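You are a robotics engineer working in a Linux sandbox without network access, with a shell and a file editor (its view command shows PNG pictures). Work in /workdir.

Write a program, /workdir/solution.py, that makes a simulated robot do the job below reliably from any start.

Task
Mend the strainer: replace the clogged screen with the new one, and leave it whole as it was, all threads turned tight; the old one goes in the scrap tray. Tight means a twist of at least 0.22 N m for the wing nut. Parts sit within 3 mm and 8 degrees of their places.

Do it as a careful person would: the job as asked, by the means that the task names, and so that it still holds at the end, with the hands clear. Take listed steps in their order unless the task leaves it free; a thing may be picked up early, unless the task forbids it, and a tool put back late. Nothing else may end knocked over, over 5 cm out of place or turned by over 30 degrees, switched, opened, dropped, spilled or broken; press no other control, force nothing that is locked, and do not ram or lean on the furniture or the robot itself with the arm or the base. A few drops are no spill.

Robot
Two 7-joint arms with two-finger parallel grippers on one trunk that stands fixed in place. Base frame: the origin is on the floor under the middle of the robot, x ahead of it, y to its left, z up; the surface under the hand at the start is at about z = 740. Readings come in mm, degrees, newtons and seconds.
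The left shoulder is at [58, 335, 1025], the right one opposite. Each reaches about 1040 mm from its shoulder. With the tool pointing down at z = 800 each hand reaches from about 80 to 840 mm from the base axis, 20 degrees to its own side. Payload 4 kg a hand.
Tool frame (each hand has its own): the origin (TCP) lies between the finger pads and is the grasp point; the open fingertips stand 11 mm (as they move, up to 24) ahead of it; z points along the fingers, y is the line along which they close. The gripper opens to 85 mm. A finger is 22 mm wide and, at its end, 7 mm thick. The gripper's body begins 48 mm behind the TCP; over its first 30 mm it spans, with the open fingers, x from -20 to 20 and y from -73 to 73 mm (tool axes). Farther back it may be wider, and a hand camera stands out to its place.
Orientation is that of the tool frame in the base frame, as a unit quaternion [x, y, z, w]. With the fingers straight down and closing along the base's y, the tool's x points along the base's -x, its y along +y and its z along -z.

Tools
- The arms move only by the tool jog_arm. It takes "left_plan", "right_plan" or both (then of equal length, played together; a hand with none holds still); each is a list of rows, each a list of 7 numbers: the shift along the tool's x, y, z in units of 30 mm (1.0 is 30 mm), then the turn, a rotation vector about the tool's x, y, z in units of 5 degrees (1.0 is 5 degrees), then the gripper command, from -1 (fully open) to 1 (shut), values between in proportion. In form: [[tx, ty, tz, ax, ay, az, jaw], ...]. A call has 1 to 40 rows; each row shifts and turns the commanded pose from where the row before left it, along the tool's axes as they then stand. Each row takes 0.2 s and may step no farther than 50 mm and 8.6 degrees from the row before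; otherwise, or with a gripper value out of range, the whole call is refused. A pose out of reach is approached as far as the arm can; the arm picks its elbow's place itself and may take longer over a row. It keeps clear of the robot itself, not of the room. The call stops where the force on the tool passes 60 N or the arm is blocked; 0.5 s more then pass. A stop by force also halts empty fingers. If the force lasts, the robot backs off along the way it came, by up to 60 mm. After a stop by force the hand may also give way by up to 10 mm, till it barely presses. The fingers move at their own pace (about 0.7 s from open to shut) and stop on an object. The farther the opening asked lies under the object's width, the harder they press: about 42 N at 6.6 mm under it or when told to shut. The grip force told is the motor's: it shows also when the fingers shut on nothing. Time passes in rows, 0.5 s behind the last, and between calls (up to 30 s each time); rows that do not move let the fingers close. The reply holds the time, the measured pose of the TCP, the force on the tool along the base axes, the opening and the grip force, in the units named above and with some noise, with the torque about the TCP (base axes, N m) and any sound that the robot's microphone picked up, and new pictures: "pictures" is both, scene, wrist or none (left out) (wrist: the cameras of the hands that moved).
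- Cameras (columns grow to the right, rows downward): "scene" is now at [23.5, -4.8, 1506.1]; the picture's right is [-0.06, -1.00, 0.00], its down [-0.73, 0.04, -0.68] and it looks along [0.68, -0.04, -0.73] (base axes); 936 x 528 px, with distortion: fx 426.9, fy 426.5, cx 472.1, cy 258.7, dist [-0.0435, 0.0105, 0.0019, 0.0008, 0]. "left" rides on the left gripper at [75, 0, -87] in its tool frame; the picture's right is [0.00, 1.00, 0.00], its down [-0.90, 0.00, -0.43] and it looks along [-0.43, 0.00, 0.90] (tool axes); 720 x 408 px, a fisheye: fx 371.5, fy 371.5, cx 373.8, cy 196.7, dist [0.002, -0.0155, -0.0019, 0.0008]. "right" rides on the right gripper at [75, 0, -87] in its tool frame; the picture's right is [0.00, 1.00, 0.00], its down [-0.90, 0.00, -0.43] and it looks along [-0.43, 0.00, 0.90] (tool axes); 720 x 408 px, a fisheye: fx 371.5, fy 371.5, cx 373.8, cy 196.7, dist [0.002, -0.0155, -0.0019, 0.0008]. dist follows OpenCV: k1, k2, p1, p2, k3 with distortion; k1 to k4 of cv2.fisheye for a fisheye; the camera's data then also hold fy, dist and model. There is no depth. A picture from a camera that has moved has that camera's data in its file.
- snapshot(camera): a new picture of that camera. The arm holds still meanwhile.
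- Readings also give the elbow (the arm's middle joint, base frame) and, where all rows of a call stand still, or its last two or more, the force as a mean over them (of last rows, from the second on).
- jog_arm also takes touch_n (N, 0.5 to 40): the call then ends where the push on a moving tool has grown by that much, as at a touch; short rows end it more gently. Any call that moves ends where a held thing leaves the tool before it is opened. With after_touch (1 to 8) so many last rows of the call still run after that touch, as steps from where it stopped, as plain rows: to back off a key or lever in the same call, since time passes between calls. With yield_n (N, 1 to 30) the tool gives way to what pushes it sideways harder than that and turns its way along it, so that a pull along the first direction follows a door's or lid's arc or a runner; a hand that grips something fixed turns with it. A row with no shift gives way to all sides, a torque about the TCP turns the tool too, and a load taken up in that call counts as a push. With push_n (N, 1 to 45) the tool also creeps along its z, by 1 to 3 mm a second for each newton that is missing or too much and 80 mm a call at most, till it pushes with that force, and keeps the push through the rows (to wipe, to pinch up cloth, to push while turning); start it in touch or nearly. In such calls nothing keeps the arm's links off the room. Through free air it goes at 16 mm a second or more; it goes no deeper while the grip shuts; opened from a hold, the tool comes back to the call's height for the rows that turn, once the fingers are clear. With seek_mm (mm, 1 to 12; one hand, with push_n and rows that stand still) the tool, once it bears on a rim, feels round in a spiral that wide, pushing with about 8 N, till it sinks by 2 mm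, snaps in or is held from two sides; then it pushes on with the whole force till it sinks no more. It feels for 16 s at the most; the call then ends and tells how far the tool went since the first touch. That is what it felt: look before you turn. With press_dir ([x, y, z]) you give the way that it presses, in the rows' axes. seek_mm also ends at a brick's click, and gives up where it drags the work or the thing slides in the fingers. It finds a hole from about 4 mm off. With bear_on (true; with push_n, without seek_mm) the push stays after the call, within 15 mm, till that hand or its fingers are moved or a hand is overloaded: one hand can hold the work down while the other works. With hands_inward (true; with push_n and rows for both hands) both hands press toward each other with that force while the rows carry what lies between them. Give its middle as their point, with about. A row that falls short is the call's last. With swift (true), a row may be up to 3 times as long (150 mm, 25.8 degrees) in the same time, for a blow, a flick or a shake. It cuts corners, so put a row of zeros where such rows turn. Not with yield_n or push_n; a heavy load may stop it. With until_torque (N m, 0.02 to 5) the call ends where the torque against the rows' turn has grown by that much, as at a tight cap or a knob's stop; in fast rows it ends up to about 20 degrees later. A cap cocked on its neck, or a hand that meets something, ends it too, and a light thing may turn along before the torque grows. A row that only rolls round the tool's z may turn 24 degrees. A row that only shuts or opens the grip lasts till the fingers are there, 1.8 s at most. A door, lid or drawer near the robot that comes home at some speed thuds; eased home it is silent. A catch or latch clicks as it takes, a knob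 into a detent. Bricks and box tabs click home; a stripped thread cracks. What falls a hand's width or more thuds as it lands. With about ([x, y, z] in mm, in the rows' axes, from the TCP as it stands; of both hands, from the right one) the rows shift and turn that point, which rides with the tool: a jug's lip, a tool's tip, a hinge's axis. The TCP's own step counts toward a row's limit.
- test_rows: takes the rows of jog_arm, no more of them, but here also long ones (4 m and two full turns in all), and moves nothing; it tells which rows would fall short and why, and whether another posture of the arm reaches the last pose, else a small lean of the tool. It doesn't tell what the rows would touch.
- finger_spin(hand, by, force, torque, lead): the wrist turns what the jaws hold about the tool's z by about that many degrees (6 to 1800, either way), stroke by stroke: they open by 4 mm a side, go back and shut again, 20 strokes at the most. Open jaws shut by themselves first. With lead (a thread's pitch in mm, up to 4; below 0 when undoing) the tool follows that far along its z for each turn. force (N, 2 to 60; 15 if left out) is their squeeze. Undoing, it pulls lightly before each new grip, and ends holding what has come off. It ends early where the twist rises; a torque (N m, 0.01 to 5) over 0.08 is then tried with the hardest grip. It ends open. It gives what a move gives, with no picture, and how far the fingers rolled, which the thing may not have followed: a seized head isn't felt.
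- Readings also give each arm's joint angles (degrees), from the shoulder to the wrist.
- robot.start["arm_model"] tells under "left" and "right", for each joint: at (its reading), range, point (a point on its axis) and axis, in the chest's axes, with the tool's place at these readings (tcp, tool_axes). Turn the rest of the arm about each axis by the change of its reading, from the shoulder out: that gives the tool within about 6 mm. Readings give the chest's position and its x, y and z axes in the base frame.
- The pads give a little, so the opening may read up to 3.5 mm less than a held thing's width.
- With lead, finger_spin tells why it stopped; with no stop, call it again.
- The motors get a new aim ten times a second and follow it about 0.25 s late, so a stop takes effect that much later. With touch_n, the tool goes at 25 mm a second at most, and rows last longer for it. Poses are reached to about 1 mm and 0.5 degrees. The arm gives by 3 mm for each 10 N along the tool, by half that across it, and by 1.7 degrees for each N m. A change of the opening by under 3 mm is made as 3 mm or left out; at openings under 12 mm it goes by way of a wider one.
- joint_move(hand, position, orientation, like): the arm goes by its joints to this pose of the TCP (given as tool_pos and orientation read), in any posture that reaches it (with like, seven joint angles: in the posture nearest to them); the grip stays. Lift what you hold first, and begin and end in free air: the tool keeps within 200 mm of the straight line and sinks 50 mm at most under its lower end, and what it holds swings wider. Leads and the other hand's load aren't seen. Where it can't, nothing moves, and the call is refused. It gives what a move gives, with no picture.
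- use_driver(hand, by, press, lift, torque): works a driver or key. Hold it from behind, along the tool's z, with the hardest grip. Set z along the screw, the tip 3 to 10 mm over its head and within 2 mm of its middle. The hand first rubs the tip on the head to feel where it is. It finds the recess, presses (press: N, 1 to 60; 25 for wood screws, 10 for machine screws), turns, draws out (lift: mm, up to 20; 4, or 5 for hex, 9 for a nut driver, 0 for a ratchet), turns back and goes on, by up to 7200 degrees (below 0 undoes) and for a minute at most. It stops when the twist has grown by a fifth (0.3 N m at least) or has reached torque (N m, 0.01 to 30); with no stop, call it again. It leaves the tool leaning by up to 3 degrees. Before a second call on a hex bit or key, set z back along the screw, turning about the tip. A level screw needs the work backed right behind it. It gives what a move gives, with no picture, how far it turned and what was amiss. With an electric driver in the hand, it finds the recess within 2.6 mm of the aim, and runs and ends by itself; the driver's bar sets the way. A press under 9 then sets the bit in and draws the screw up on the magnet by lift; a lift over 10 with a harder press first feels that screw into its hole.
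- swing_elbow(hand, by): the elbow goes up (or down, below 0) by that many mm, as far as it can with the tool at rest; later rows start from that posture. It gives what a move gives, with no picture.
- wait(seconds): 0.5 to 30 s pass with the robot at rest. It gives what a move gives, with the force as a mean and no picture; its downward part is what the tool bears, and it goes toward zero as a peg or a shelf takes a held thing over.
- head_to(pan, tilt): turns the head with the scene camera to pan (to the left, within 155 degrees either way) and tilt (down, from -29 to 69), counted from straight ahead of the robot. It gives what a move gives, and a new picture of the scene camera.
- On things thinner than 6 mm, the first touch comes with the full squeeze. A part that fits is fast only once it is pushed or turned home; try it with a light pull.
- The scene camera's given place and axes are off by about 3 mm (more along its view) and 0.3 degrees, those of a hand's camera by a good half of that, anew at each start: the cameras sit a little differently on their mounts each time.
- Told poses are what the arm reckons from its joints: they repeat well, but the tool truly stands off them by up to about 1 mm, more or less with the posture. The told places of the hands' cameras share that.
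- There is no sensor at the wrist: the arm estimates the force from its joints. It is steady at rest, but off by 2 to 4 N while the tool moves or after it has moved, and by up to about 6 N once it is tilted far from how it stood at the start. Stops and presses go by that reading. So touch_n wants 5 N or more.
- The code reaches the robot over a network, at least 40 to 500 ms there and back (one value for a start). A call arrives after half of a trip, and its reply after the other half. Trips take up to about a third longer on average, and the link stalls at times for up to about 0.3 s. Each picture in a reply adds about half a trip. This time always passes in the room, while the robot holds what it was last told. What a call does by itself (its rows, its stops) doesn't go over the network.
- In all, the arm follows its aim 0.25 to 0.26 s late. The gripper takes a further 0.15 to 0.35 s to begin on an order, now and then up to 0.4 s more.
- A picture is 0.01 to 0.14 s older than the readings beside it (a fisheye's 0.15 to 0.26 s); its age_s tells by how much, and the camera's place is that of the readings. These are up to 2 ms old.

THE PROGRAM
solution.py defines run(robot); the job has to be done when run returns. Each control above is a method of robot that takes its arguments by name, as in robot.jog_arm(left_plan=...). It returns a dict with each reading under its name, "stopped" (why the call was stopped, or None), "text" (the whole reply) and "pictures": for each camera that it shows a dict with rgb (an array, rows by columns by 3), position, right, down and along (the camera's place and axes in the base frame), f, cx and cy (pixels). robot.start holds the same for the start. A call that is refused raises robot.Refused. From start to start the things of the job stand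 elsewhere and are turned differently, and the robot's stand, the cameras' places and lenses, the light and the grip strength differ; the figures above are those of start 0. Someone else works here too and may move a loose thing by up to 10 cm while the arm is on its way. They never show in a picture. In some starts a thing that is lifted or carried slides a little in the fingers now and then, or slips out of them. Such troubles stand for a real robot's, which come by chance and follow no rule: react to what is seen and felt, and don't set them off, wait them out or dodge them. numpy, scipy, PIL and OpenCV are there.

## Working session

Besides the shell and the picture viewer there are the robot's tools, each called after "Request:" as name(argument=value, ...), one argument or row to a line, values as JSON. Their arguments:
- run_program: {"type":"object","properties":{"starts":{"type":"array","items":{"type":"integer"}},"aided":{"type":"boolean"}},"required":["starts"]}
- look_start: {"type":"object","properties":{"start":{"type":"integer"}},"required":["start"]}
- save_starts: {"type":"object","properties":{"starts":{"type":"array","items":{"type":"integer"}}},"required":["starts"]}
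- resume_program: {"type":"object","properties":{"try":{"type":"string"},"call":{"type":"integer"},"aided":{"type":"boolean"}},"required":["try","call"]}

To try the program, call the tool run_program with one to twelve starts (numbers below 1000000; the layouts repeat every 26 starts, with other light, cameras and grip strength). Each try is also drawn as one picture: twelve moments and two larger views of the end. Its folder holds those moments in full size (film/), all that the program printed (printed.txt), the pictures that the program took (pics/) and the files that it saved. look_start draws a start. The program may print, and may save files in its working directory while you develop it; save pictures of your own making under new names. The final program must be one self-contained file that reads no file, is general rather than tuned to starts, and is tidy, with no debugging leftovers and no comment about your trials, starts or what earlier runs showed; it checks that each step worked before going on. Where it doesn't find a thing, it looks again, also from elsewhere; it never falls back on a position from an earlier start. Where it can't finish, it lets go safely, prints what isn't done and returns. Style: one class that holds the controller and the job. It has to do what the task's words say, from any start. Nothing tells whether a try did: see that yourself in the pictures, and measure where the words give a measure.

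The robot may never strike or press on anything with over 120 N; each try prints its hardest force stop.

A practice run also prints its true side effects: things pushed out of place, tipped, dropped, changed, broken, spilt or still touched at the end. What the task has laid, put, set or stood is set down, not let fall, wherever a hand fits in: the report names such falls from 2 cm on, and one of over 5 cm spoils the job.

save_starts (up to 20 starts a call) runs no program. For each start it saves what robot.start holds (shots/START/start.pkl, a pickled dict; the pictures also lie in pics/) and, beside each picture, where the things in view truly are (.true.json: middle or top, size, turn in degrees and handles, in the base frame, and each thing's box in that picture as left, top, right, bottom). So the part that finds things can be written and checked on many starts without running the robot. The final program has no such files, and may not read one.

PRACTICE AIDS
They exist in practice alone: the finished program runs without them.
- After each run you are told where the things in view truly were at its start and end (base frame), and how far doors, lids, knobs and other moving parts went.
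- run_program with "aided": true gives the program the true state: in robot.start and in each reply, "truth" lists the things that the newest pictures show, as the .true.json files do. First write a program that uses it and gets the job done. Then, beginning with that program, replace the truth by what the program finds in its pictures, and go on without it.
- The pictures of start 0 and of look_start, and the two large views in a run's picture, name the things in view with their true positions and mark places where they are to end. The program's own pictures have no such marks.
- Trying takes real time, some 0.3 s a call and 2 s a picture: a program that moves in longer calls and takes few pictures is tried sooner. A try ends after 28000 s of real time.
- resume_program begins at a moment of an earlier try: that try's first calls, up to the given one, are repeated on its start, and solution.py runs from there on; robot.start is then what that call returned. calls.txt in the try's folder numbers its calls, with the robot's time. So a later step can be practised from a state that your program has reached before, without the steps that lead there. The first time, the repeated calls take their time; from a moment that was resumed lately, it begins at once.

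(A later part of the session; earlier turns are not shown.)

```bash
cd /workdir; sed -n 1,520p dev/job.py
```

```text
# The hand. A pose is x, y, z of the TCP, then yaw (never wrapped), pitch and roll in degrees.

DOWN = np.diag([-1.0, 1.0, -1.0])
SIDES = {"left": 1, "right": -1}
YAW_RANGE = {"left": (-15, 315), "right": (-315, 15)}
PITCH_RANGE = (-60, 40)
WING_YAW = {"left": 90.0, "right": -270.0}
FULLY_OPEN = 85.0
HALF_FINGER = 11.0
FOLDED_ARM = 245.0
WRIST_BEND = 116.0
TRUNK_ROOM = 215.0

Grip = namedtuple("Grip", "height depth open shut width lead hover touch")
Load = namedtuple("Load", "name grip part")
Arm = namedtuple("Arm", "shoulder upper fore hand")

GRIPS = {
    "nut": Grip(height=7.0, depth=5.0, open=54, shut=0, width=18.5, lead=16, hover=24, touch=5),
    "ring": Grip(height=5.5, depth=3.7, open=56, shut=37, width=37, lead=16, hover=36, touch=5),
    "new screen": Grip(height=62.0, depth=14.0, open=60, shut=0, width=38.5, lead=22, hover=42, touch=5),
    "housing": Grip(height=98.0, depth=20.0, open=85, shut=0, width=53.5, lead=94, hover=114, touch=8),
}
GRIPS["old screen"] = GRIPS["new screen"]

# Grips on a part that has fallen or is hard to get at, each with its angles to the part's x axis.
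REGRIPS = {
    "nut": [(GRIPS["nut"]._replace(height=16.8, depth=9.0, open=56, width=43.5), (90,)),
            (GRIPS["nut"]._replace(height=8.0, open=38, width=21.5), (-20, 0, 20))],
    "ring": [(GRIPS["ring"]._replace(height=4.5, depth=8.0, open=50), (90,))],
    "new screen": [(GRIPS["new screen"]._replace(height=height, open=52), (90,)) for height in (55, 40, 25)],
    "housing": [(GRIPS["housing"]._replace(height=height, depth=14.0, open=62, width=47.5, lead=20), (90,))
                for height in (50, 38, 62)] + [(GRIPS["housing"]._replace(open=68), (0,))],
}
REGRIPS["old screen"] = REGRIPS["new screen"]
RIGHTS_ITSELF = {"nut": 21, "ring": 30, "new screen": 10, "old screen": 10, "housing": 8}

# The job

NUTS = ("left nut", "right nut")
SEAT_HEIGHT = {"nut": 162.0, "ring": 127.0, "new screen": 52.0, "old screen": 52.0, "housing": 52.0}
BASE = [block((-58, 58), (-44, 44), (0, 15)), block((-84, 84), (-16, 16), (0, 52)), drum(30, 0, 52), drum(12, 0, 68),
        *(drum(6, 0, 182, x) for x in STUDS)]
TRAY_FLOOR = 4.0
TRAY = [block((-75, 75), (-55, 55), (0, TRAY_FLOOR)),
        *(block((way * 72, way * 75), (-55, 55), (0, 35)) for way in (1, -1)),
        *(block((-75, 75), (way * 52, way * 55), (0, 35)) for way in (1, -1))]
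THREAD_PITCH = 1.25
THREAD_LENGTH = 8.0
WING_LAG = 15.0
TIGHT_TORQUE = 0.5
CARRY_HEIGHT = TABLE + 120
WORK_AREA = ((330, 830), (-520, 520))
VIEWPOINTS = [None, (-110, 0), (-60, 170), (-60, -170), (-260, 150), (-260, -150), (-20, 60), (-20, -60)]
FOUND = 0.45
SURE = 0.12
NUDGES = [(0, 0), (0, 0), (1.5, 0), (-1.5, 0), (0, 1.5), (0, -1.5)]
ATTEMPTS = 10
MAX_SHIFTS = 6
MAX_STROKES = 24
BARRED = 1000.0
CELL = 2.0
MAP_ORIGIN = np.array([0.0, -900.0])


def kind_of(name):
    return "nut" if name.endswith("nut") else name


def orientation(pose):
    """The tool's axes at a pose (or poses)."""
    yaw, pitch, roll = np.moveaxis(np.asarray(pose, float)[..., 3:], -1, 0)
    return turn(yaw[..., None] * UP) @ turn(np.stack([roll, -pitch, 0 * yaw], -1)) @ DOWN


def swing(source, target):
    """The least rotation that takes one direction to another."""
    return Rotation.align_vectors([target], [source])[0]


def as_pose(position, axes, near):
    """The pose with these axes whose yaw is nearest to the given one."""
    lean = swing(-UP, axes[:, 2])
    yaw = nearest(heading(-lean.inv().apply(axes[:, 0])), near, 360)
    roll, pitch, _ = turn(-yaw * UP) @ lean.as_rotvec(degrees=True)
    return np.r_[position, yaw, -pitch, roll]


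def nearest(angle, near, period):
    """The angle, give or take whole periods, that is nearest to another."""
    return near + (angle - near + period / 2) % period - period / 2


def yaws_of(hand, angle, period):
    """The yaws within a hand's range that lie whole periods from an angle."""
    low, high = YAW_RANGE[hand]
    return np.arange(nearest(angle, low + period / 2, period), high, period)


def raised(pose, by):
    return pose + np.r_[0, 0, by, 0, 0, 0]


def at_least(pose, height):
    return raised(pose, max(0.0, height - pose[2]))


def in_tool(pose, part):
    """A part's place in the tool's frame."""
    axes = orientation(pose)
    return Sighting(axes.T @ (part.foot - pose[:3]), axes.T @ part.axes, part.score)


def carrying(held, foot, angles):
    """The pose with these angles that puts a held part's foot at a point."""
    return np.r_[foot - orientation(np.r_[foot, angles]) @ held.foot, angles]


def fingertip(opening):
    """How far the fingertips stand ahead of the TCP."""
    return float(np.interp(opening, [0, 19, 39, 54, 70, 85], [24.0, 24.4, 22.7, 20.1, 16.3, 11.1]))


def grip_pose(grip, foot, yaw, tilt):
    """The pose at which the pads meet an upright part at its gripping height."""
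    pose = np.r_[foot + grip.height * UP, yaw, tilt]
    pose[:3] -= (fingertip(grip.width) - grip.depth) * orientation(pose)[:, 2]
    return pose


def regrip_pose(kind, grip, part, yaw, pitch):
    """The pose at which the pads meet a part in any position; where it lies low, with their lower corners."""
    pose = np.r_[part.foot + grip.height * part.axes[:, 2], yaw, pitch, 0]
    room = pose[2] - np.vstack(solids_of(kind, part))[:, 2].min() - 1.5
    sine, cosine = abs(np.sin(np.radians(pitch))), np.cos(np.radians(pitch))
    inside = min(HALF_FINGER, room / 2 / max(sine, 1e-3))
    depth = min(grip.depth, (room - inside * sine) / cosine)
    pose[:3] -= orientation(pose) @ (np.sign(pitch) * (HALF_FINGER - inside), 0, fingertip(grip.width) - depth)
    return pose


def hover(grip, pose):
    """The pose over a grip from which the hand looks at the part, and to which it carries it."""
    return at_least(raised(pose, grip.hover), CARRY_HEIGHT + fingertip(0) + grip.height - grip.depth)


def hand_points(opening):
    """Points on the outside of the fingers, the gripper's body, the camera and the wrist, in the tool's frame."""
    tip, half = fingertip(opening), opening / 2
    fingers = [block((-wide, 0, wide), side * (half + np.linspace(0, out, 4)), [tip - back])
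               for side in (1, -1) for back, wide, out in ((0, 11, 7), (15, 11, 13), (30, 17, 24), (42, 19, 33))]
    body = [block(np.linspace(-20, 20, 5), np.linspace(-1, 1, 15) * (half + 35), [-48]), circle(34, -78), circle(48, -78)]
    camera = block(np.linspace(45, 100, 7), np.linspace(-54, 54, 12), (-72, -112))
    wrist = [circle(50, z, count=16) for z in range(-100, -330, -25)]
    return np.vstack(fingers + body + [camera] + wrist)


def pad_strokes():
    """Strokes round the grey side faces of the fully open pads, in the tool's frame."""
    corners = np.array([[[11, y - 2.55, -25.6], [11, y + 2.55, -25.6], [11, y + 2.55, 8.6], [11, y - 2.55, 8.6]]
                        for y in (46.82, -46.82)])
    sides = (np.roll(corners, -1, 1) - corners)[:, :, None, None]
    marks = np.linspace(0.2, 0.8, 8)[:, None, None] + np.array([-0.01, 0.01])[:, None]
    return (corners[:, :, None, None] + sides * marks).reshape(-1, 2, 3)


def cells(points):
    """Where points lie in a map of the table, as column and row."""
    return np.rint((points[..., :2] - MAP_ORIGIN) / CELL).astype(np.int32)


def map_values(table_map, points):
    where = np.clip(cells(points), 0, np.array(table_map.shape[::-1]) - 1)
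    return table_map[where[..., 1], where[..., 0]]


def lowest(heights, points, poses):
    """The least TCP height at which points of the tool's frame clear a height map, for each pose."""
    offsets = points @ orientation(poses).transpose(0, 2, 1)
    return (map_values(heights, offsets + poses[:, None, :3]) - offsets[..., 2]).max(1)


class StrainerMender:
    """Drives the robot and mends the strainer. A check that fails raises RuntimeError."""

    def __init__(self, robot):
        self.robot = robot
        self.state = dict(robot.start)
        self.aim, self.opening, self.mount, self.arms = {}, {}, {}, {}
        for hand in SIDES:
            self.aim[hand] = self.measured(hand, self.yaw_by_wrist(hand))
            self.opening[hand] = FULLY_OPEN
            pic, axes = robot.start["pictures"][hand], orientation(self.aim[hand])
            self.mount[hand] = (axes.T @ (pic["position"] - self.aim[hand][:3]),
                                np.array([pic["right"], pic["down"], pic["along"]]) @ axes)
            model = robot.start["arm_model"][hand]
            joints = np.array(model["point"])
            links = np.linalg.norm(np.diff(np.vstack([joints[1::2], model["tcp"]]), axis=0), axis=1)
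            self.arms[hand] = Arm(np.r_[joints[0, :2], joints[1, 2]] + robot.start["chest position"], *links)
        self.hand = "right"
        self.held = None
        self.parts, self.seats, self.nut_hands = {}, {}, {}
        self.base = self.examined = self.in_work = None
        self.scene_bias = np.zeros(3)
        self.attempt, self.dice = 0, np.random.default_rng(0)

    # Moving the hand in use

    def measured(self, hand=None, near=None):
        hand = hand or self.hand
        axes = Rotation.from_quat(self.state[f"{hand}_orientation"]).as_matrix()
        return as_pose(self.state[f"{hand}_tool_pos"], axes, self.aim[hand][3] if near is None else near)

    def yaw_by_wrist(self, hand):
        """The yaw as the joints tell it, well enough to count whole turns."""
        return SIDES[hand] * (150 - self.state[f"{hand}_joint angles"][6])

    def width(self):
        return self.state[f"{self.hand}_grip_width"]

    def jaw(self):
        return 1 - 2 * self.opening[self.hand] / FULLY_OPEN

    def still(self):
        return [[0, 0, 0, 0, 0, 0, self.jaw()]]

    def rows_to(self, goal, step=40.0):
        """Rows from the present aim to a pose, which becomes the aim."""
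        start, self.aim[self.hand] = self.aim[self.hand], goal
        way = goal - start
        count = int(np.ceil(max(np.linalg.norm(way[:3]) / step, (abs(way[3]) + np.linalg.norm(way[4:])) / 8, 1)))
        axes = orientation(np.linspace(start, goal, count + 1))
        return [[*(a.T @ way[:3] / count / 30), *(Rotation.from_matrix(a.T @ b).as_rotvec(degrees=True) / 5), self.jaw()]
                for a, b in zip(axes, axes[1:])]

    def rows_rolling(self, yaw, step=22.5):
        """Rows that roll the tool about its own axis till it has this yaw."""
        start = self.aim[self.hand]
        by = yaw - start[3]
        self.aim[self.hand] = np.r_[start[:3], yaw, turn(-by * UP)[:2, :2] @ start[4:]]
        count = int(np.ceil(abs(by) / step))
        return [[0, 0, 0, 0, 0, -by / count / 5, self.jaw()] for _ in range(count)]

    def rows_gripping(self, opening):
        self.opening[self.hand] = opening
        return self.still()

    def jog(self, rows, **guard):
        """Plays rows, and tells whether the guard (touch_n or until_torque) ended them."""
        for first in range(0, len(rows), 40):
            plan = [[float(value) for value in row] for row in rows[first:first + 40]]
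            reply = self.robot.jog_arm(**{f"{self.hand}_plan": plan}, **guard)
            self.state.update(reply)
            if reply["stopped"] or "out of reach" in reply["text"]:
                self.aim[self.hand] = self.measured(near=self.yaw_by_wrist(self.hand))
                reason = reply["stopped"] or "a pose was out of reach"
                if guard and "asked" in reason:
                    return True
                raise RuntimeError(reason)
        return False

    def settle(self, goal, step=40.0, **guard):
        """Goes to a pose in free air and corrects till the readings agree with it."""
        for _ in range(4):
            miss = self.measured() - goal
            off = np.repeat([np.hypot(*miss[:2]) > 0.6, abs(miss[2]) > 1.0, np.abs(miss[3:]).max() > 0.7], [2, 1, 3])
            if not off.any():
                break
            if np.array_equal(self.aim[self.hand], goal):
                self.aim[self.hand] = goal + 0.6 * miss * off
            if self.jog(self.rows_to(goal, step) + self.still(), **guard):
                return True
        return False

    def reach_left(self, hand, poses):
        """About how many mm each pose lies within what the elbow, the wrist and the trunk allow."""
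        arm = self.arms[hand]
        tool = orientation(poses)[..., 2]
        wrist = poses[..., :3] - arm.hand * tool
        line = wrist - arm.shoulder
        span = np.linalg.norm(line, axis=-1, keepdims=True)
        line /= span
        over = UP - line * line[..., 2:]
        cosine = np.clip((arm.fore ** 2 + span ** 2 - arm.upper ** 2) / (2 * arm.fore * span), -1, 1)
        forearm = cosine * line - np.sqrt(1 - cosine ** 2) * over / np.linalg.norm(over, axis=-1, keepdims=True)
        bend = np.degrees(np.arccos(np.clip((forearm * tool).sum(-1), -1, 1)))
        return np.min([arm.upper + arm.fore - span[..., 0], span[..., 0] - FOLDED_ARM, 5 * (WRIST_BEND - bend),
                       wrist[..., 0] - TRUNK_ROOM], axis=0)

    def height_map(self, margin, without=()):
        """How high the known things stand over each cell of the table, widened by a margin."""
        things = [(BASE, self.base)] if self.base else []
        things += [(TRAY if name == "tray" else SHAPES[kind_of(name)].solids, part)
                   for name, part in self.parts.items() if name not in without]
        solids = [part.foot + solid @ part.axes.T for own, part in things for solid in own]
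        heights = np.full((900, 600), TABLE, np.float32)
        for solid in sorted(solids, key=lambda solid: solid[:, 2].max()):
            cv2.fillConvexPoly(heights, cv2.convexHull(cells(solid)), float(solid[:, 2].max()))
        size = 2 * int(margin / CELL) + 1
        return cv2.dilate(heights, cv2.getStructuringElement(cv2.MORPH_ELLIPSE, (size, size)))

    def travel(self, goal):
        """Goes to a pose by the lowest way in reach that keeps the hand and its load clear of everything."""
        joints = self.state[f"{self.hand}_joint angles"]
        if not self.held and (joints[1] < -15 or joints[5] < 0):
            self.restore_posture()
        start = self.aim[self.hand] = self.measured()
        points = hand_points(self.width())
        if self.held:
            points = np.vstack([points] + solids_of(kind_of(self.held.name), self.held.part))
        heights = np.maximum(self.height_map(10, [self.held.name] if self.held else []) + 8, CARRY_HEIGHT)
        detours = [[[], [np.r_[min(pose[0], 520), pose[1:]]], [np.r_[np.clip(pose[0], 420, 520), pose[1:4], 0, 0]]]
                   for pose in (start, goal)]
        routes = []
        for first, second in itertools.product(*detours):
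            stops, route = first + second, [start]
            for begin, end in zip([start] + stops, stops + [goal]):
                height = lowest(heights, points, np.linspace(begin, end, 60)).max()
                route += [at_least(begin, height), at_least(end, height)]
            route.append(goal)
            spare = self.reach_left(self.hand, np.linspace(route[:-1], route[1:], 20).reshape(-1, 6)).min()
            routes.append((100 * max(0, 3 - spare) + 15 * len(stops) + max(pose[2] for pose in route[1:]), route))
        rows = []
        for pose in min(routes, key=lambda entry: entry[0])[1][1:]:
            if np.abs(pose - self.aim[self.hand]).max() > 0.01:
                rows += self.rows_to(pose, 25.0 if self.held else 40.0) + self.still()
        self.jog(rows)

    def restore_posture(self):
        """Takes the arm up and back to its first posture: a shoulder or wrist that has swung over runs out of range."""
        hand, start = self.hand, self.robot.start
        with contextlib.suppress(RuntimeError):
            self.jog(self.rows_to(at_least(self.measured(), 1080)))
        if self.measured()[2] > 1000:
            with contextlib.suppress(self.robot.Refused):
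                self.state.update(self.robot.joint_move(hand=hand, position=start[f"{hand}_tool_pos"],
                                                        orientation=start[f"{hand}_orientation"],
                                                        like=start[f"{hand}_joint angles"]))
                self.aim[hand] = self.measured(near=self.yaw_by_wrist(hand))

    def park(self):
        goal = np.r_[380, 480 * SIDES[self.hand], 1080, self.aim[self.hand][3], 0, 0]
        if np.abs(self.measured() - goal).max() > 8:
            self.travel(goal)

    def use(self, hand):
        if hand != self.hand:
            self.park()
            self.hand = hand

    def use_nearer(self, point):
        self.use("left" if point[1] > 0 else "right")

    # Seeing

    def look(self):
        """A picture from the hand in use, placed by the tool's readings and the calibrated mount."""
        pic = dict(self.robot.snapshot(camera=self.hand)["pictures"][self.hand])
        pose = self.measured()
        place, axes = self.mount[self.hand]
        pic["position"] = pose[:3] + orientation(pose) @ place
        pic["right"], pic["down"], pic["along"] = axes @ orientation(pose).T
        return pic

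    def overview(self):
        pic = dict(self.robot.snapshot(camera="scene")["pictures"]["scene"])
        pic["position"] = pic["position"] + self.scene_bias
        return pic

    def calibrate(self):
        """Finds where the hand's camera really sits from how it sees the pads."""
        self.jog(self.rows_gripping(FULLY_OPEN))
        for x, y, pitch in ((400, 300, -15), (380, 200, -20), (450, 350, 0)):
            self.travel(np.r_[x, y * SIDES[self.hand], 1000, 0, pitch, 0])
            pic, pose = self.look(), self.measured()

            def match(grid):
                strokes = pose[:3] + (pad_strokes() - 0.6 * grid[:, None, None]) @ orientation(pose).T
                return edge_match(pic, slopes(pic, "bright"), strokes, 1)

            steps, score = climb(match, (9, 8, 11), 9)
            if score > 0.6:
                place, axes = self.mount[self.hand]
                self.mount[self.hand] = (place + 0.6 * steps, axes)
                return
        raise RuntimeError(f"the {self.hand} camera could not be calibrated")

    def views(self, around, first=0):
        """Pictures of the table, one after another: from the head and from the hands at several places."""
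        for offset in VIEWPOINTS[first:] + VIEWPOINTS[:first]:
            if offset is None:
                self.park()
                yield self.overview()
            else:
                x, y = np.clip(around[:2] + offset, (380, -420), (620, 420))
                self.use_nearer((x, y))
                self.travel(np.r_[x, y, 1040, 0, 10 if x > 540 else 0, 0])
                yield self.look()

    def without_lookalikes(self, pic, kind):
        """The picture with the other known yellow things painted out, if a yellow thing is sought."""
        for name, part in self.parts.items():
            if name != kind and SHAPES[kind].tint == SHAPES[kind_of(name)].tint == "yellow":
                corners = np.vstack(solids_of(kind_of(name), part))
                pic = blanked(pic, (corners[:, None] + block(*[(-8, 8)] * 3)).reshape(-1, 3))
        return pic

    def sight(self, pic, name, reach, margin=0.0, spin=12):
        """Fits a part near where it is thought to be, and notes what is found."""
        part, kind = self.parts[name], kind_of(name)
        seen = fit([pic], kind, part, level(reach, max(reach / 10, 1)) + spins(spin * shows_spin(kind, part), 4, UP))
        if seen.score < SHAPES[kind].likely + margin:
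            return None
        self.parts[name] = seen
        return seen

    def sight_seated(self, pic, name):
        """Sees how high a part is over its seat and how it is turned, and notes what is found."""
        seat, kind = self.seats[name], kind_of(name)
        half = min(GRIPS[kind].lead, 48) / 2
        ways = shifts(half + 2, 1, UP) + shifts(1, 1, pic["right"]) + spins({"nut": 90, "housing": 6}.get(kind, 0), 6, UP)
        seen = fit([pic], kind, seat._replace(foot=seat.foot + half * UP), ways)
        if seen.score < SHAPES[kind].likely:
            return None
        self.parts[name] = seen
        return seen

    def find_tray(self):
        for pic in self.views(np.mean(WORK_AREA, 1)):
            for seen in scan(self.without_lookalikes(pic, "tray"), "tray", rests_of("tray", [0]), WORK_AREA)[:1]:
                if seen.score > FOUND:
                    self.parts["tray"] = seen
                    return
        raise RuntimeError("the tray was not found")

    def find_strainer(self):
        """Finds two nuts a stud spacing apart, then measures each from near."""
        rests = [rest._replace(foot=rest.foot + SEAT_HEIGHT["nut"] * UP) for rest in rests_of("nut", [0])]
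        for pic in self.views(np.mean(WORK_AREA, 1)):
            nuts = scan(self.without_lookalikes(pic, "nut"), "nut", rests, WORK_AREA)
            pairs = [(first, second) for first, second in itertools.combinations(nuts, 2)
                     if abs(np.linalg.norm(first.foot - second.foot) - 2 * STUD_OFFSET) < 7 and second.score > 0.45]
            if pairs:
                left, right = sorted(max(pairs, key=lambda pair: pair[1].score), key=lambda nut: -nut.foot[1])
                known = dict(self.parts)
                self.note_strainer(left, right)
                if self.measure_nut("right nut") and self.measure_nut("left nut"):
                    self.note_strainer(self.parts["left nut"], self.parts["right nut"])
                    if pic["model"] != "fisheye":
                        self.scene_bias = np.r_[(self.base.foot - (left.foot + right.foot) / 2)[:2], 0]
                    return
                self.parts = known
        raise RuntimeError("the strainer was not found")

    def note_strainer(self, left, right):
        foot = np.r_[(left.foot + right.foot)[:2] / 2, TABLE]
        self.base = Sighting(foot, turn(heading(left.foot - right.foot) * UP), 1.0)
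        self.seats = {name: self.base._replace(foot=foot + SEAT_HEIGHT[name] * UP)
                      for name in ("housing", "ring", "old screen", "new screen")}
        self.seats.update({"left nut": left, "right nut": right})
        self.parts.update({name: seat for name, seat in self.seats.items() if name != "new screen"})

    def measure_nut(self, name):
        """Looks at a seated nut from well above it, then from just above it."""
        for above, reach, spin in ((75, 30, 24), (38, 5, 12)):
            self.use_nearer(self.parts[name].foot)
            self.nut_hands[name] = self.hand
            self.jog(self.rows_gripping(GRIPS["nut"].open))
            pose = grip_pose(GRIPS["nut"], self.parts[name].foot + above * UP, WING_YAW[self.hand], (0, 0))
            self.travel(self.leaned(pose, pose[2] + 10))
            if not self.sight(self.look(), name, reach, SURE, spin):
                return False
        return True

    def leaned(self, pose, height):
        """An upright pose, leaned just enough for the arm to reach that height over it."""
        outward = turn(-pose[3] * UP)[:2, :2] @ (pose[:2] - self.arms[self.hand].shoulder[:2])
        for lean in np.arange(0, 40, 0.2):
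            tilt = lean * outward / np.linalg.norm(outward)
            if self.reach_left(self.hand, np.r_[pose[:2], height, pose[3], tilt]) > 5:
                break
        return np.r_[pose[:4], tilt]

    def look_closely(self, point, distance):
        """Two pictures of a point from about so far, from different sides where nothing hides it."""
        self.use_nearer(point)
        self.jog(self.rows_gripping(FULLY_OPEN))
        heights = self.height_map(10)
        poses = np.array([np.r_[point, yaw, pitch, 0] for yaw in yaws_of(self.hand, 0, 45) for pitch in range(-45, 46, 15)])
        axes = orientation(poses)
        poses[:, :3] -= distance * axes[..., 2]
        floor = lowest(np.maximum(heights + 8, CARRY_HEIGHT - 40), hand_points(FULLY_OPEN), poses)
        rise = np.maximum(0, floor - poses[:, 2])
        poses[:, 2] += rise
        rays = np.linspace(point, poses[:, :3] + axes @ self.mount[self.hand][0], 30)[3:]
        hidden = (map_values(heights, rays) > rays[..., 2]).any(0)
        costs = BARRED * (self.reach_left(self.hand, raised(poses, 30)) < 10) + 200 * hidden + 2 * rise
        sides = (rays[-1] - point) / np.linalg.norm(rays[-1] - point, axis=1, keepdims=True)
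        first = np.argmin(costs + 0.2 * np.abs(poses[:, 3]) + np.abs(poses[:, 4] - 15))
        second = np.argmin(costs + 1500 * np.maximum(0, sides @ sides[first] - 0.8) + 0.2 * np.abs(poses - poses[first])[:, 3])
        for pose in poses[[first, second]]:
            self.travel(pose)
            yield self.look()

    def loose_parts(self, pic, kind, area):
        """What looks like a part on the table and is no other known thing, the likeliest first."""
        heights = self.height_map(4)
        found = scan(self.without_lookalikes(pic, kind), kind, rests_of(kind, SHAPES[kind].tilts), area,
                     loose=SHAPES[kind].tint in ("bright", "yellow"))
        return [seen for seen in found if map_values(heights, middle_of(kind, seen)) < TABLE + 20]

    def examine(self, name, rough):
        """Looks at a place from near, and notes how the part stands or lies there, if it does."""
        kind = kind_of(name)
        self.parts.pop(name, None)
        middle, size = middle_of(kind, rough), SHAPES[kind].height
        pics = list(self.look_closely(middle, 125 + 0.5 * size))
        area = middle[:2, None] + np.array([-1, 1]) * (60 if size > 20 else 30)
```

```bash
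cd /workdir; sed -n 520,1043p dev/job.py
```

```text
        area = middle[:2, None] + np.array([-1, 1]) * (60 if size > 20 else 30)
        found = [loosen(pics, kind, seen) for pic in pics for seen in self.loose_parts(pic, kind, area)[:2]]
        best = max(found, key=lambda seen: seen.score, default=None)
        if best and best.score > FOUND:
            self.parts[name] = self.examined = best
            self.restore_posture()
        return name in self.parts

    def back_on_seat(self, name):
        """Looks whether a part that was lost near its seat is on it."""
        kind, seat = kind_of(name), self.seats[name]
        self.jog(self.rows_gripping(GRIPS[kind].open))
        pose = grip_pose(GRIPS[kind], seat.foot + 45 * UP, WING_YAW[self.hand], (0, 0))
        self.parts[name] = seat
        self.restore_posture()
        self.travel(self.leaned(pose, pose[2] + 40))
        del self.parts[name]
        return self.sight_seated(self.look(), name)

    def search(self, name, first=0):
        """Finds a part anew, on its seat or anywhere on the table."""
        kind = kind_of(name)
        last = self.parts.pop(name, None)
        if last and last.foot[2] > TABLE + 40 and np.linalg.norm((last.foot - self.seats[name].foot)[:2]) < 100:
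            if self.back_on_seat(name):
                return
        for pic in self.views(last.foot if last else np.mean(WORK_AREA, 1), first):
            tried = []
            for rough in self.loose_parts(pic, kind, TABLE_AREA):
                middle = middle_of(kind, rough)
                if rough.score > FOUND - 0.1 and len(tried) < 2 and all(np.linalg.norm(middle - other) > 50 for other in tried):
                    if self.examine(name, rough):
                        return
                    tried.append(middle)
        self.attempt += 2
        raise RuntimeError("it was not found")

    def on_strainer(self, name):
        foot = self.parts[name].foot
        return foot[2] > TABLE + 40 and np.linalg.norm((foot - self.seats[name].foot)[:2]) < 15 and self.stands(name)

    def stands(self, name):
        return tilt_of(self.parts[name]) < 8

    def in_tray(self, name):
        tray, part = self.parts["tray"], self.parts[name]
        corners = (np.vstack(solids_of(kind_of(name), part)) - tray.foot) @ tray.axes
        return corners[:, 2].min() < 12 and (np.abs(corners[:, :2]) < (78, 58)).all()

    def rise_over_seat(self, name):
        return self.parts[name].foot[2] - self.seats[name].foot[2]

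    # Choosing grips and places

    def room(self, without):
        """How far each cell of the table is from the nearest known thing."""
        return CELL * cv2.distanceTransform((self.height_map(0, without) == TABLE).astype(np.uint8), cv2.DIST_L2, 5)

    def free_spot(self, name, elsewhere=False):
        """A bare place on the near side of the table, well away from its edge, where a part can wait."""
        kind, source = kind_of(name), self.parts[name]
        spots = block(np.arange(400, 560, 10), self.base.foot[1] + np.arange(-320, 321, 10), [TABLE])
        wanted = max(SHAPES[kind].radius, 0 if self.stands(name) else SHAPES[kind].height / 2) + 85
        cost = (5 * np.maximum(0, wanted - map_values(self.room([] if elsewhere else [name]), spots))
                + np.linalg.norm(spots - source.foot, axis=1) + np.maximum(0, 500 - spots[:, 0])
                + 5 * np.maximum(0, np.abs(spots[:, 1]) - 400))
        if kind == "nut":
            cost += 5 * np.maximum(0, -SIDES[self.nut_hands[name]] * spots[:, 1] - 60)
        return resting(kind, source.axes, *spots[np.argmin(cost), :2])

    def pose_costs(self, hand, grip, poses, maps, slack=1.0):
        """What it costs to have the open fingers at each pose, by the room round them and the arm's reach."""
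        spare = np.minimum(self.reach_left(hand, poses), self.reach_left(hand, np.array([hover(grip, pose) for pose in poses])))
        tight, roomy = (lowest(heights, hand_points(grip.open), poses) > poses[:, 2] + slack for heights in maps)
        return BARRED * tight + 60 * roomy + BARRED * (spare < 5) + np.maximum(0, 30 - spare) + self.whims(len(poses))

    def whims(self, count):
        """Random costs that grow with the troubles in a step, so that a way that failed is not chosen for ever."""
        return self.dice.uniform(0, 15 * max(0, self.attempt - 1), count)

    def choose_grip(self, name, goal):
        """The hand, its pose at an upright part and its yaw at a goal that suit best; None if there are none."""
        kind, grip = kind_of(name), GRIPS[kind_of(name)]
        maps = [self.height_map(margin, [name]) for margin in (4, 14)]
        if kind == "nut":
            hand = self.nut_hands[name]
            self.use(hand)
            ways = [(hand, self.stud_pose(name, WING_YAW[hand] + WING_LAG)[4:])]
        else:
            pitches = {"housing": (-20, -25), "ring": (0, -5, -10)}.get(kind, (0, -10, -20, -30))
            ways = [(hand, (pitch, 0)) for hand in SIDES for pitch in pitches]
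        choices = []
        for hand, tilt in ways:
            lag, period = WING_LAG * (kind == "nut"), 15 if SHAPES[kind].round else 180
            begins, ends = (np.array([grip_pose(grip, place.foot, yaw, tilt)
                                      for yaw in yaws_of(hand, heading(place.axes[:, 0]) + lag, period)])
                            for place in (self.parts[name], goal))
            first, second = (self.pose_costs(hand, grip, poses, maps) for poses in (begins, ends))
            yaws, final_yaws = begins[:, 3:4], ends[:, 3]
            if kind == "nut":
                final_yaws, second = np.array([WING_YAW[hand] + WING_LAG]), 0.0
            cost = (first[:, None] + second + 0.1 * np.abs(yaws - final_yaws) + 0.02 * np.abs(yaws)
                    + 0.5 * abs(tilt[0]) + 5 * (hand != self.hand))
            i, j = np.unravel_index(np.argmin(cost), cost.shape)
            choices.append((cost[i, j], hand, begins[i], final_yaws[j]))
        cost, *choice = min(choices, key=lambda entry: entry[0])
        return choice if cost < BARRED else None

    def regrips(self, name):
        """The few best ways, for each pitch, in which a hand can take a part as it stands or lies, with their costs."""
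        kind, part = kind_of(name), self.parts[name]
        maps = [np.maximum(self.height_map(2), self.height_map(3, [name])), self.height_map(12, [name])]
        period = 180 if shows_spin(kind, part) else 30
        for hand, (rank, (grip, angles)) in itertools.product(SIDES, enumerate(REGRIPS[kind])):
            yaws = np.concatenate([yaws_of(hand, heading(part.axes[:, 0]) + angle, period) for angle in angles])
            if abs(turn(yaws[0] * UP)[:, 1] @ part.axes[:, 2]) > 0.4:
                continue
            for pitch in range(PITCH_RANGE[0], PITCH_RANGE[1] + 1, 10):
                poses = np.array([regrip_pose(kind, grip, part, yaw, pitch) for yaw in yaws])
                costs = self.pose_costs(hand, grip, poses, maps) + 10 * rank + 0.5 * abs(pitch) + 5 * (hand != self.hand)
                yield from ((costs[i], hand, grip, poses[i]) for i in np.argsort(costs)[:2] if costs[i] < BARRED)

    def choose_shift(self, name):
        """How to bring a part into the open: stood up if one grip can do that, else laid with its top to the robot."""
        kind, part = kind_of(name), self.parts[name]
        spots = [middle_of(kind, self.free_spot(name, elsewhere)) for elsewhere in (False, True)]
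        maps = [self.height_map(margin, [name]) for margin in (4, 14)]
        tilt = tilt_of(part)
        wanted = 90 if tilt > 135 else 0
        choices = []
        for (cost, hand, grip, pose), spot in itertools.product(self.regrips(name), spots):
            held, way = in_tool(pose, part), np.linalg.norm((spot - middle_of(kind, part))[:2])
            for pitch in {pose[4], *np.clip(pose[4] + np.array([-1, 1]) * (tilt - wanted), *PITCH_RANGE)}:
                lean = tilt_of(part._replace(axes=orientation(np.r_[pose[:4], pitch, 0]) @ held.axes))
                if way > 50 if pitch == pose[4] else lean < wanted + RIGHTS_ITSELF[kind]:
                    angles = [(yaw, pitch, 0) for yaw in yaws_of(hand, pose[3], 30)]
                    goals = [resting(kind, orientation(np.r_[spot, own]) @ held.axes, *spot[:2]) for own in angles]
                    ends = np.array([carrying(held, goal.foot, own) for goal, own in zip(goals, angles)])
                    costs = (cost + self.pose_costs(hand, grip, ends, maps, 8.0) + 0.1 * np.abs(ends[:, 3] - pose[3])
                             + 40 * np.array([goal.axes[0, 2] for goal in goals]) + 0.1 * way)
                    best = np.argmin(costs)
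                    if costs[best] < BARRED - 100:
                        choices.append((costs[best] + 3 * lean, hand, grip, pose, goals[best], angles[best]))
        return min(choices, key=lambda entry: entry[0])[1:] if choices else None

    def blocker(self, name):
        """A loose neighbour that keeps the fingers off a part and can itself be moved, if there is one."""
        for other, part in list(self.parts.items()):
            near = np.linalg.norm(part.foot - self.parts[name].foot) < 200
            if near and other not in (name, "tray") and not self.on_strainer(other) and not self.in_tray(other):
                del self.parts[other]
                reached = self.choose_shift(name)
                self.parts[other] = part
                if reached and self.choose_shift(other):
                    return other
        return None

    def choose_push(self, name):
        """The hand, and the pose and stroke with which its shut fingers best push a part into the open."""
        kind, part = kind_of(name), self.parts[name]
        middle, corners, points = middle_of(kind, part), np.vstack(solids_of(kind, part)), hand_points(0)
        everything, others, bare_others = self.height_map(2), self.height_map(3, [name]), self.height_map(0, [name])
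        room, tip_limit = self.room([name]), TABLE + max(5.0, 0.55 * min(corners[:, 2].max() - TABLE, 40))
        choices = []
        for hand, angle, length in itertools.product(SIDES, range(0, 360, 15), (40, 75)):
            way = np.r_[turn(angle * UP)[:, 0], 0, 0, 0]
            slides = way * np.linspace(10, length, 6)[:, None, None]
            if (map_values(bare_others, corners + slides[..., :3]) > corners[:, 2] + 3).any():
                continue
            backs, yaws, pitches = block(range(20, 90, 6), yaws_of(hand, angle, 90), (-30, -15, 0, 15, 30)).T
            poses = np.column_stack([middle - backs[:, None] * way[:3], yaws, pitches, 0 * yaws])
            poses[:, 2] = 2 + np.max([lowest(everything, points, poses)]
                                     + [lowest(others, points, poses + slide) for slide in slides], 0)
            tips = poses[:, 2] + (points @ orientation(poses)[:, 2].T).min(0)
            spare = np.min([self.reach_left(hand, raised(poses + slide, up)) for slide in slides[::5] for up in (0, 130)], 0)
            end = middle + length * way[:3]
            costs = (BARRED * ((tips > tip_limit) | (spare < 5)) + backs + 0.3 * np.abs(pitches) + 0.02 * np.abs(yaws)
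                     - min(map_values(room, end), 80) - 0.3 * length + 0.3 * abs(end[0] - 490) + self.whims(len(poses)))
            choices.append((costs.min(), hand, poses[np.argmin(costs)], length * way))
        cost, *choice = min(choices, key=lambda entry: entry[0], default=[BARRED])
        return choice if cost < BARRED / 2 else None

    # Picking and placing

    def take(self, name, grip, pose):
        """Brings the fingers round a part, looking at it twice on the way, then grips and lifts it."""
        expected, usual = self.parts[name], grip is GRIPS[kind_of(name)]

        def target():
            part = self.parts[name]
            change = part.axes @ expected.axes.T
            return np.r_[part.foot + change @ (pose[:3] - expected.foot), pose[3] + heading(change[:, 0]), pose[4:]]

        self.jog(self.rows_gripping(grip.open))
        self.travel(hover(grip, pose))
        if usual and not self.sight(self.look(), name, 5 if self.on_strainer(name) else 20, SURE):
            raise RuntimeError("it is not where it was")
        self.jog(self.rows_to(np.r_[target()[:2], self.aim[self.hand][2], target()[3:]]) + self.still())
        if self.settle(target(), 5, touch_n=8) or (usual and not self.sight(self.look(), name, 4)):
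            raise RuntimeError("the fingers did not get round it")
        self.settle(target())
        self.jog(self.rows_gripping(grip.shut) + self.still())
        self.note_held(name, grip, self.parts[name])
        self.lift()

    def fetch(self, name, goal):
        """Picks a part up by its usual grip, first standing it up in the open if need be, and brings it over a goal."""
        for _ in range(MAX_SHIFTS):
            choice = self.choose_grip(name, goal) if self.stands(name) else None
            if choice:
                hand, pose, final_yaw = choice
                self.use(hand)
                self.take(name, GRIPS[kind_of(name)], pose)
                self.bring(goal, (final_yaw, *pose[4:]))
                return
            if self.on_strainer(name):
                break
            self.shift(name)
        raise RuntimeError("no grip reaches it")

    def shift(self, name):
        """Stands a part up or brings it into the open. Where no grip reaches it, clears the way or pushes it."""
        self.in_work = name
        if self.parts[name] is not self.examined and not self.examine(name, self.parts[name]):
            raise RuntimeError("it is not where it was")
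        choice = self.choose_shift(name)
        if choice:
            hand, grip, pose, goal, angles = choice
            self.use(hand)
            self.take(name, grip, pose)
            self.bring(goal, angles)
            self.lay(goal)
        elif other := self.blocker(name):
            self.shift(other)
            self.in_work = name
        else:
            self.push(name)
        if not self.examine(name, self.parts[name]):
            raise RuntimeError("it is not seen where it was put")

    def push(self, name):
        choice = self.choose_push(name)
        if not choice:
            raise RuntimeError("the fingers cannot get at it")
        hand, pose, stroke = choice
        self.use(hand)
        self.jog(self.rows_gripping(0))
        self.travel(at_least(pose, CARRY_HEIGHT + 30))
        if self.settle(pose, 5, touch_n=8):
            raise RuntimeError("the fingers did not get behind it")
        self.jog(self.rows_to(pose + stroke, 5) + self.still(), touch_n=12)
        done = self.measured()[:2] - pose[:2]
        self.parts[name] = self.parts[name]._replace(foot=self.parts[name].foot + np.r_[0.9 * done, 0])
        self.jog(self.rows_to(self.aim[hand] - 0.1 * stroke) + self.rows_to(raised(self.aim[hand], 60), 10))

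    def note_held(self, name, grip, part):
        self.held = Load(name, grip, in_tool(self.measured(), part))

    def held_part(self):
        """Where the part in the hand is, by the tool's readings."""
        pose, part = self.measured(), self.held.part
        return Sighting(pose[:3] + orientation(pose) @ part.foot, orientation(pose) @ part.axes, part.score)

    def holding(self):
        return bool(self.held) and abs(self.width() - self.held.grip.width) < 3.5

    def check_held(self):
        if not self.holding():
            raise RuntimeError("it is not in the fingers")

    def lift(self):
        self.check_held()
        self.jog(self.rows_to(raised(self.aim[self.hand], self.held.grip.lead), 5))
        self.check_held()

    def measure_held(self, pic):
        """Sees how far the part has slid in the fingers."""
        kind, part = kind_of(self.held.name), self.held_part()
        closing = orientation(self.measured())[:, 1]
        seen = fit([pic], kind, part, shifts(10, 1, UP) + shifts(1, 1, closing) + spins(6 * shows_spin(kind, part), 2, UP))
        if seen.score < SHAPES[kind].likely:
            raise RuntimeError("it is not seen in the fingers")
        self.note_held(self.held.name, self.held.grip, seen)

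    def placing_pose(self, goal, square=False):
        """The pose that puts the held part on a goal and along its axis; if square, also turned as the goal is."""
        pose, part = self.measured(), self.held_part()
        change = swing(part.axes[:, 2], goal.axes[:, 2]).as_matrix()
        if square:
            change = turn(nearest(heading(goal.axes[:, 0]) - heading(part.axes[:, 0]), 0, 180) * UP) @ change
        return as_pose(goal.foot - change @ (part.foot - pose[:3]), change @ orientation(pose), pose[3])

    def bring(self, goal, angles):
        """Carries the held part to just over a goal."""
        self.travel(hover(self.held.grip, carrying(self.held.part, goal.foot, angles)))
        self.check_held()

    def lower(self, pose, stages):
        """Lowers the held part by touch, by way of these heights; tells how far over the pose it ended."""
        touch, beyond = self.held.grip.touch, 0.5 if self.held.name == "ring" else 6
        self.jog(self.rows_to(np.r_[pose[:2], self.aim[self.hand][2], pose[3:]]) + self.still())
        if not any(self.settle(raised(pose, above), 5, touch_n=touch) for above in stages):
            self.jog(self.rows_to(raised(pose, -beyond), 2) + self.still(), touch_n=touch)
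        return self.measured()[2] - pose[2]

    def release(self, goal):
        """Opens the fingers and draws them back till they are a little higher."""
        (name, grip, _), part, pose = self.held, self.held_part(), self.aim[self.hand]
        axes = swing(part.axes[:, 2], goal.axes[:, 2]).as_matrix() @ part.axes
        self.parts[name] = Sighting(np.r_[part.foot[:2], goal.foot[2]], axes, part.score)
        self.held = None
        tool = orientation(pose)[:, 2]
        self.jog(self.rows_gripping(grip.open) + self.still()
                 + self.rows_to(np.r_[pose[:3] + 30 * tool / tool[2], pose[3:]], 10) + self.still())

    def lay(self, goal):
        """Lowers the held part onto the table or into the tray, and lets go."""
        pose = self.placing_pose(goal)
        if all(self.lower(pose, [10]) > 14 for _ in range(2)):
            raise RuntimeError("something is in its way")
        self.release(goal)

    def set_down(self, goal):
        """Stands the held part on the table or in the tray, and sees that it stands."""
        name = self.held.name
        self.lay(goal)
        if not self.sight(self.look(), name, 6):
            raise RuntimeError("it is not seen where it was set down")

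    def insert(self, goal):
        """Lowers the held part onto its seat, feeling round if it lands high, and sees that it sits."""
        name, lead = self.held.name, self.held.grip.lead
        height = self.aim[self.hand][2]
        for nudge in NUDGES:
            pic = self.look()
            self.measure_held(pic)
            if name == "ring" and self.sight(pic, "new screen", 3):
                goal = goal._replace(foot=np.r_[self.parts["new screen"].foot[:2], goal.foot[2]])
            pose = self.placing_pose(goal, name == "housing") + np.r_[nudge, 0, 0, 0, 0]
            if self.lower(pose, [lead, 48] if lead > 48 else [lead]) < 5:
                break
            self.jog(self.rows_to(at_least(self.aim[self.hand], height), 5) + self.still())
            self.check_held()
        else:
            raise RuntimeError("it does not go down onto its seat")
        self.release(goal)
        seen = self.sight_seated(self.look(), name)
        if not seen or seen.foot[2] > goal.foot[2] + 3:
            raise RuntimeError("it is not seen on its seat")

    def let_go(self):
        """Leaves the hand empty and clear, setting down what it still holds."""
        if self.held:
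            self.parts[self.held.name] = self.held_part()
        for carry in (True, False):
            if self.holding():
                with contextlib.suppress(RuntimeError):
                    if carry:
                        spot = self.free_spot(self.held.name)
                        self.bring(spot, self.aim[self.hand][3:])
                        self.lay(spot)
                    else:
                        part = self.held_part()
                        self.lower(self.placing_pose(resting(kind_of(self.held.name), part.axes, *part.foot[:2])), [10])
        opening = (self.held.grip if self.held else GRIPS["nut"]).open
        self.held = None
        self.jog(self.rows_gripping(max(self.opening[self.hand], opening)))
        if self.aim[self.hand][2] < 950:
            with contextlib.suppress(RuntimeError):
                self.jog(self.rows_to(raised(self.aim[self.hand], 30), 10) + self.still())

    # The wing nuts

    def stud_pose(self, name, yaw, foot=None):
        """The grip on a nut that is on its stud, with the lean that this stud needs."""
        seat = self.seats[name].foot
        tilt = self.leaned(np.r_[seat, yaw, 0, 0], seat[2] + 60)[4:]
        return grip_pose(GRIPS["nut"], seat if foot is None else foot, yaw, tilt)

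    def reach_nut(self, name, yaw):
        """Brings the open fingers down round a nut on its stud, and sees it there."""
        self.use(self.nut_hands[name])
        self.jog(self.rows_gripping(GRIPS["nut"].open))
        pose = self.stud_pose(name, yaw, self.parts[name].foot)
        self.travel(at_least(pose, self.seats[name].foot[2] + 58))
        if self.settle(pose, 5, touch_n=8):
            raise RuntimeError("the fingers did not get round it")
        return self.read_nut(name)

    def read_nut(self, name):
        if not self.sight_seated(self.look(), name):
            raise RuntimeError("it is not seen on its stud")
        return self.parts[name]

    def grip_nut(self, name, yaw):
        """Rolls the open fingers to a yaw and centres them on the nut; gives the rows that grip it."""
        self.jog(self.rows_rolling(yaw))
        self.settle(self.stud_pose(name, yaw, self.parts[name].foot))
        return self.rows_gripping(GRIPS["nut"].shut)

    def unscrew(self, name):
        """Turns a nut up by half turns till a light pull lifts it."""
        home = WING_YAW[self.nut_hands[name]]
        nut = self.reach_nut(name, home + WING_LAG)
        for _ in range(MAX_STROKES):
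            wings = nearest(heading(nut.axes[:, 0]), home + 60, 180)
            self.jog(self.grip_nut(name, wings + WING_LAG) + self.rows_rolling(home + 180 + WING_LAG) + self.still())
            before, stroke_end = self.measured(), self.aim[self.hand]
            rise = min(self.rise_over_seat(name) + THREAD_PITCH * (home + 180 - wings) / 360, THREAD_LENGTH)
            self.note_held(name, GRIPS["nut"], Sighting(self.seats[name].foot + rise * UP, turn(home * UP), nut.score))
            self.jog(self.rows_to(raised(stroke_end, 4)) + self.still())
            if self.measured()[2] - before[2] > 1:
                self.lift()
                return
            self.held = None
            self.jog(self.rows_to(stroke_end) + self.still() + self.rows_gripping(GRIPS["nut"].open)
                     + self.rows_rolling(home + WING_LAG) + self.still())
            nut = self.read_nut(name)
        raise RuntimeError("it does not come off")

    def tighten(self, name):
        """Turns a nut down by half turns till it is seated and its wings push back."""
        home = WING_YAW[self.nut_hands[name]]
        nut = self.reach_nut(name, home - WING_LAG)
        for stroke in range(MAX_STROKES):
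            wings = nearest(heading(nut.axes[:, 0]), home + 120, 180)
            rise = self.rise_over_seat(name)
            if stroke > 6 and rise > THREAD_LENGTH - 1:
                self.set_aside(name)
                raise RuntimeError("it does not take the thread")
            self.jog(self.grip_nut(name, wings - WING_LAG) + self.rows_to(raised(self.aim[self.hand], -1.2 * (rise > 2)))
                     + self.rows_rolling(wings - WING_LAG - 8))
            stopped = self.jog(self.rows_rolling(home - WING_LAG, 22.5 if rise > 2.5 else 8), until_torque=TIGHT_TORQUE)
            stop_yaw = self.measured()[3]
            self.jog(self.rows_gripping(GRIPS["nut"].open) + self.rows_rolling(home - WING_LAG) + self.still())
            nut = self.read_nut(name)
            wings_bore = nearest(heading(nut.axes[:, 0]) - stop_yaw, 20, 180) > WING_LAG + 7
            if stopped and wings_bore and self.rise_over_seat(name) < 2:
                return
        raise RuntimeError("it does not turn tight")

    # The job

    def prepare(self):
        for hand in SIDES:
            self.use(hand)
            self.calibrate()
        self.state.update(self.robot.head_to(pan=3, tilt=52))
        self.find_tray()
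        self.find_strainer()
        self.find_tray()
        self.search("new screen")

    def set_aside(self, name):
        if self.on_strainer(name):
            spot = self.free_spot(name)
            if kind_of(name) == "nut":
                self.unscrew(name)
                self.bring(spot, (WING_YAW[self.hand] + WING_LAG, *self.aim[self.hand][4:]))
            else:
                self.fetch(name, spot)
            self.set_down(spot)
        for _ in range(MAX_SHIFTS):
            if not self.stands(name):
                self.shift(name)

    def tray_floor(self):
        return self.parts["tray"]._replace(foot=self.parts["tray"].foot + TRAY_FLOOR * UP)

    def scrap(self, name):
        if not self.in_tray(name):
            self.fetch(name, self.tray_floor())
            if not self.sight(self.look(), "tray", 20, spin=8):
                self.let_go()
                self.find_tray()
                raise RuntimeError("the tray is not where it was")
            self.set_down(self.tray_floor())

    def install(self, name, rise=0.0):
        if not self.on_strainer(name) or self.rise_over_seat(name) > rise + 3:
            goal = self.seats[name]._replace(foot=self.seats[name].foot + rise * UP)
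            self.fetch(name, goal)
            self.insert(goal)

    def fasten(self, name):
        self.install(name, THREAD_LENGTH)
        self.tighten(name)

    def persist(self, action, name):
        """Does a step with a thing; after any trouble it lets go, finds the thing again and starts over."""
        self.attempt, self.in_work = 0, name
        while self.attempt < ATTEMPTS:
            try:
                if self.attempt:
                    self.let_go()
                    for lost in filter(self.seats.get, dict.fromkeys([self.in_work, name])):
                        self.search(lost, self.attempt // 3)
                action(name)
                return True
            except (RuntimeError, self.robot.Refused) as trouble:
                print(f"Trouble with the {name}: {trouble}.")
                self.attempt += 1
        return False

    def steps(self):
        return [("find", lambda _: self.prepare(), "work"),
                *(("set aside", self.set_aside, name) for name in (*NUTS, "housing", "ring")),
                ("scrap", self.scrap, "old screen"),
                *(("fit", self.install, name) for name in ("new screen", "ring", "housing")),
                *((words, self.fasten, name) for words in ("screw on", "retighten") for name in NUTS)]

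    def mend(self):
        steps = self.steps()
        while steps and self.persist(*steps[0][1:]):
            del steps[0]
        if steps:
            print(f"Not done: {', '.join(f'{words} the {name}' for words, _, name in steps)}.")
        for clear in (self.let_go, self.park):
            with contextlib.suppress(RuntimeError, self.robot.Refused):
                clear()


def run(robot):
    StrainerMender(robot).mend()
```

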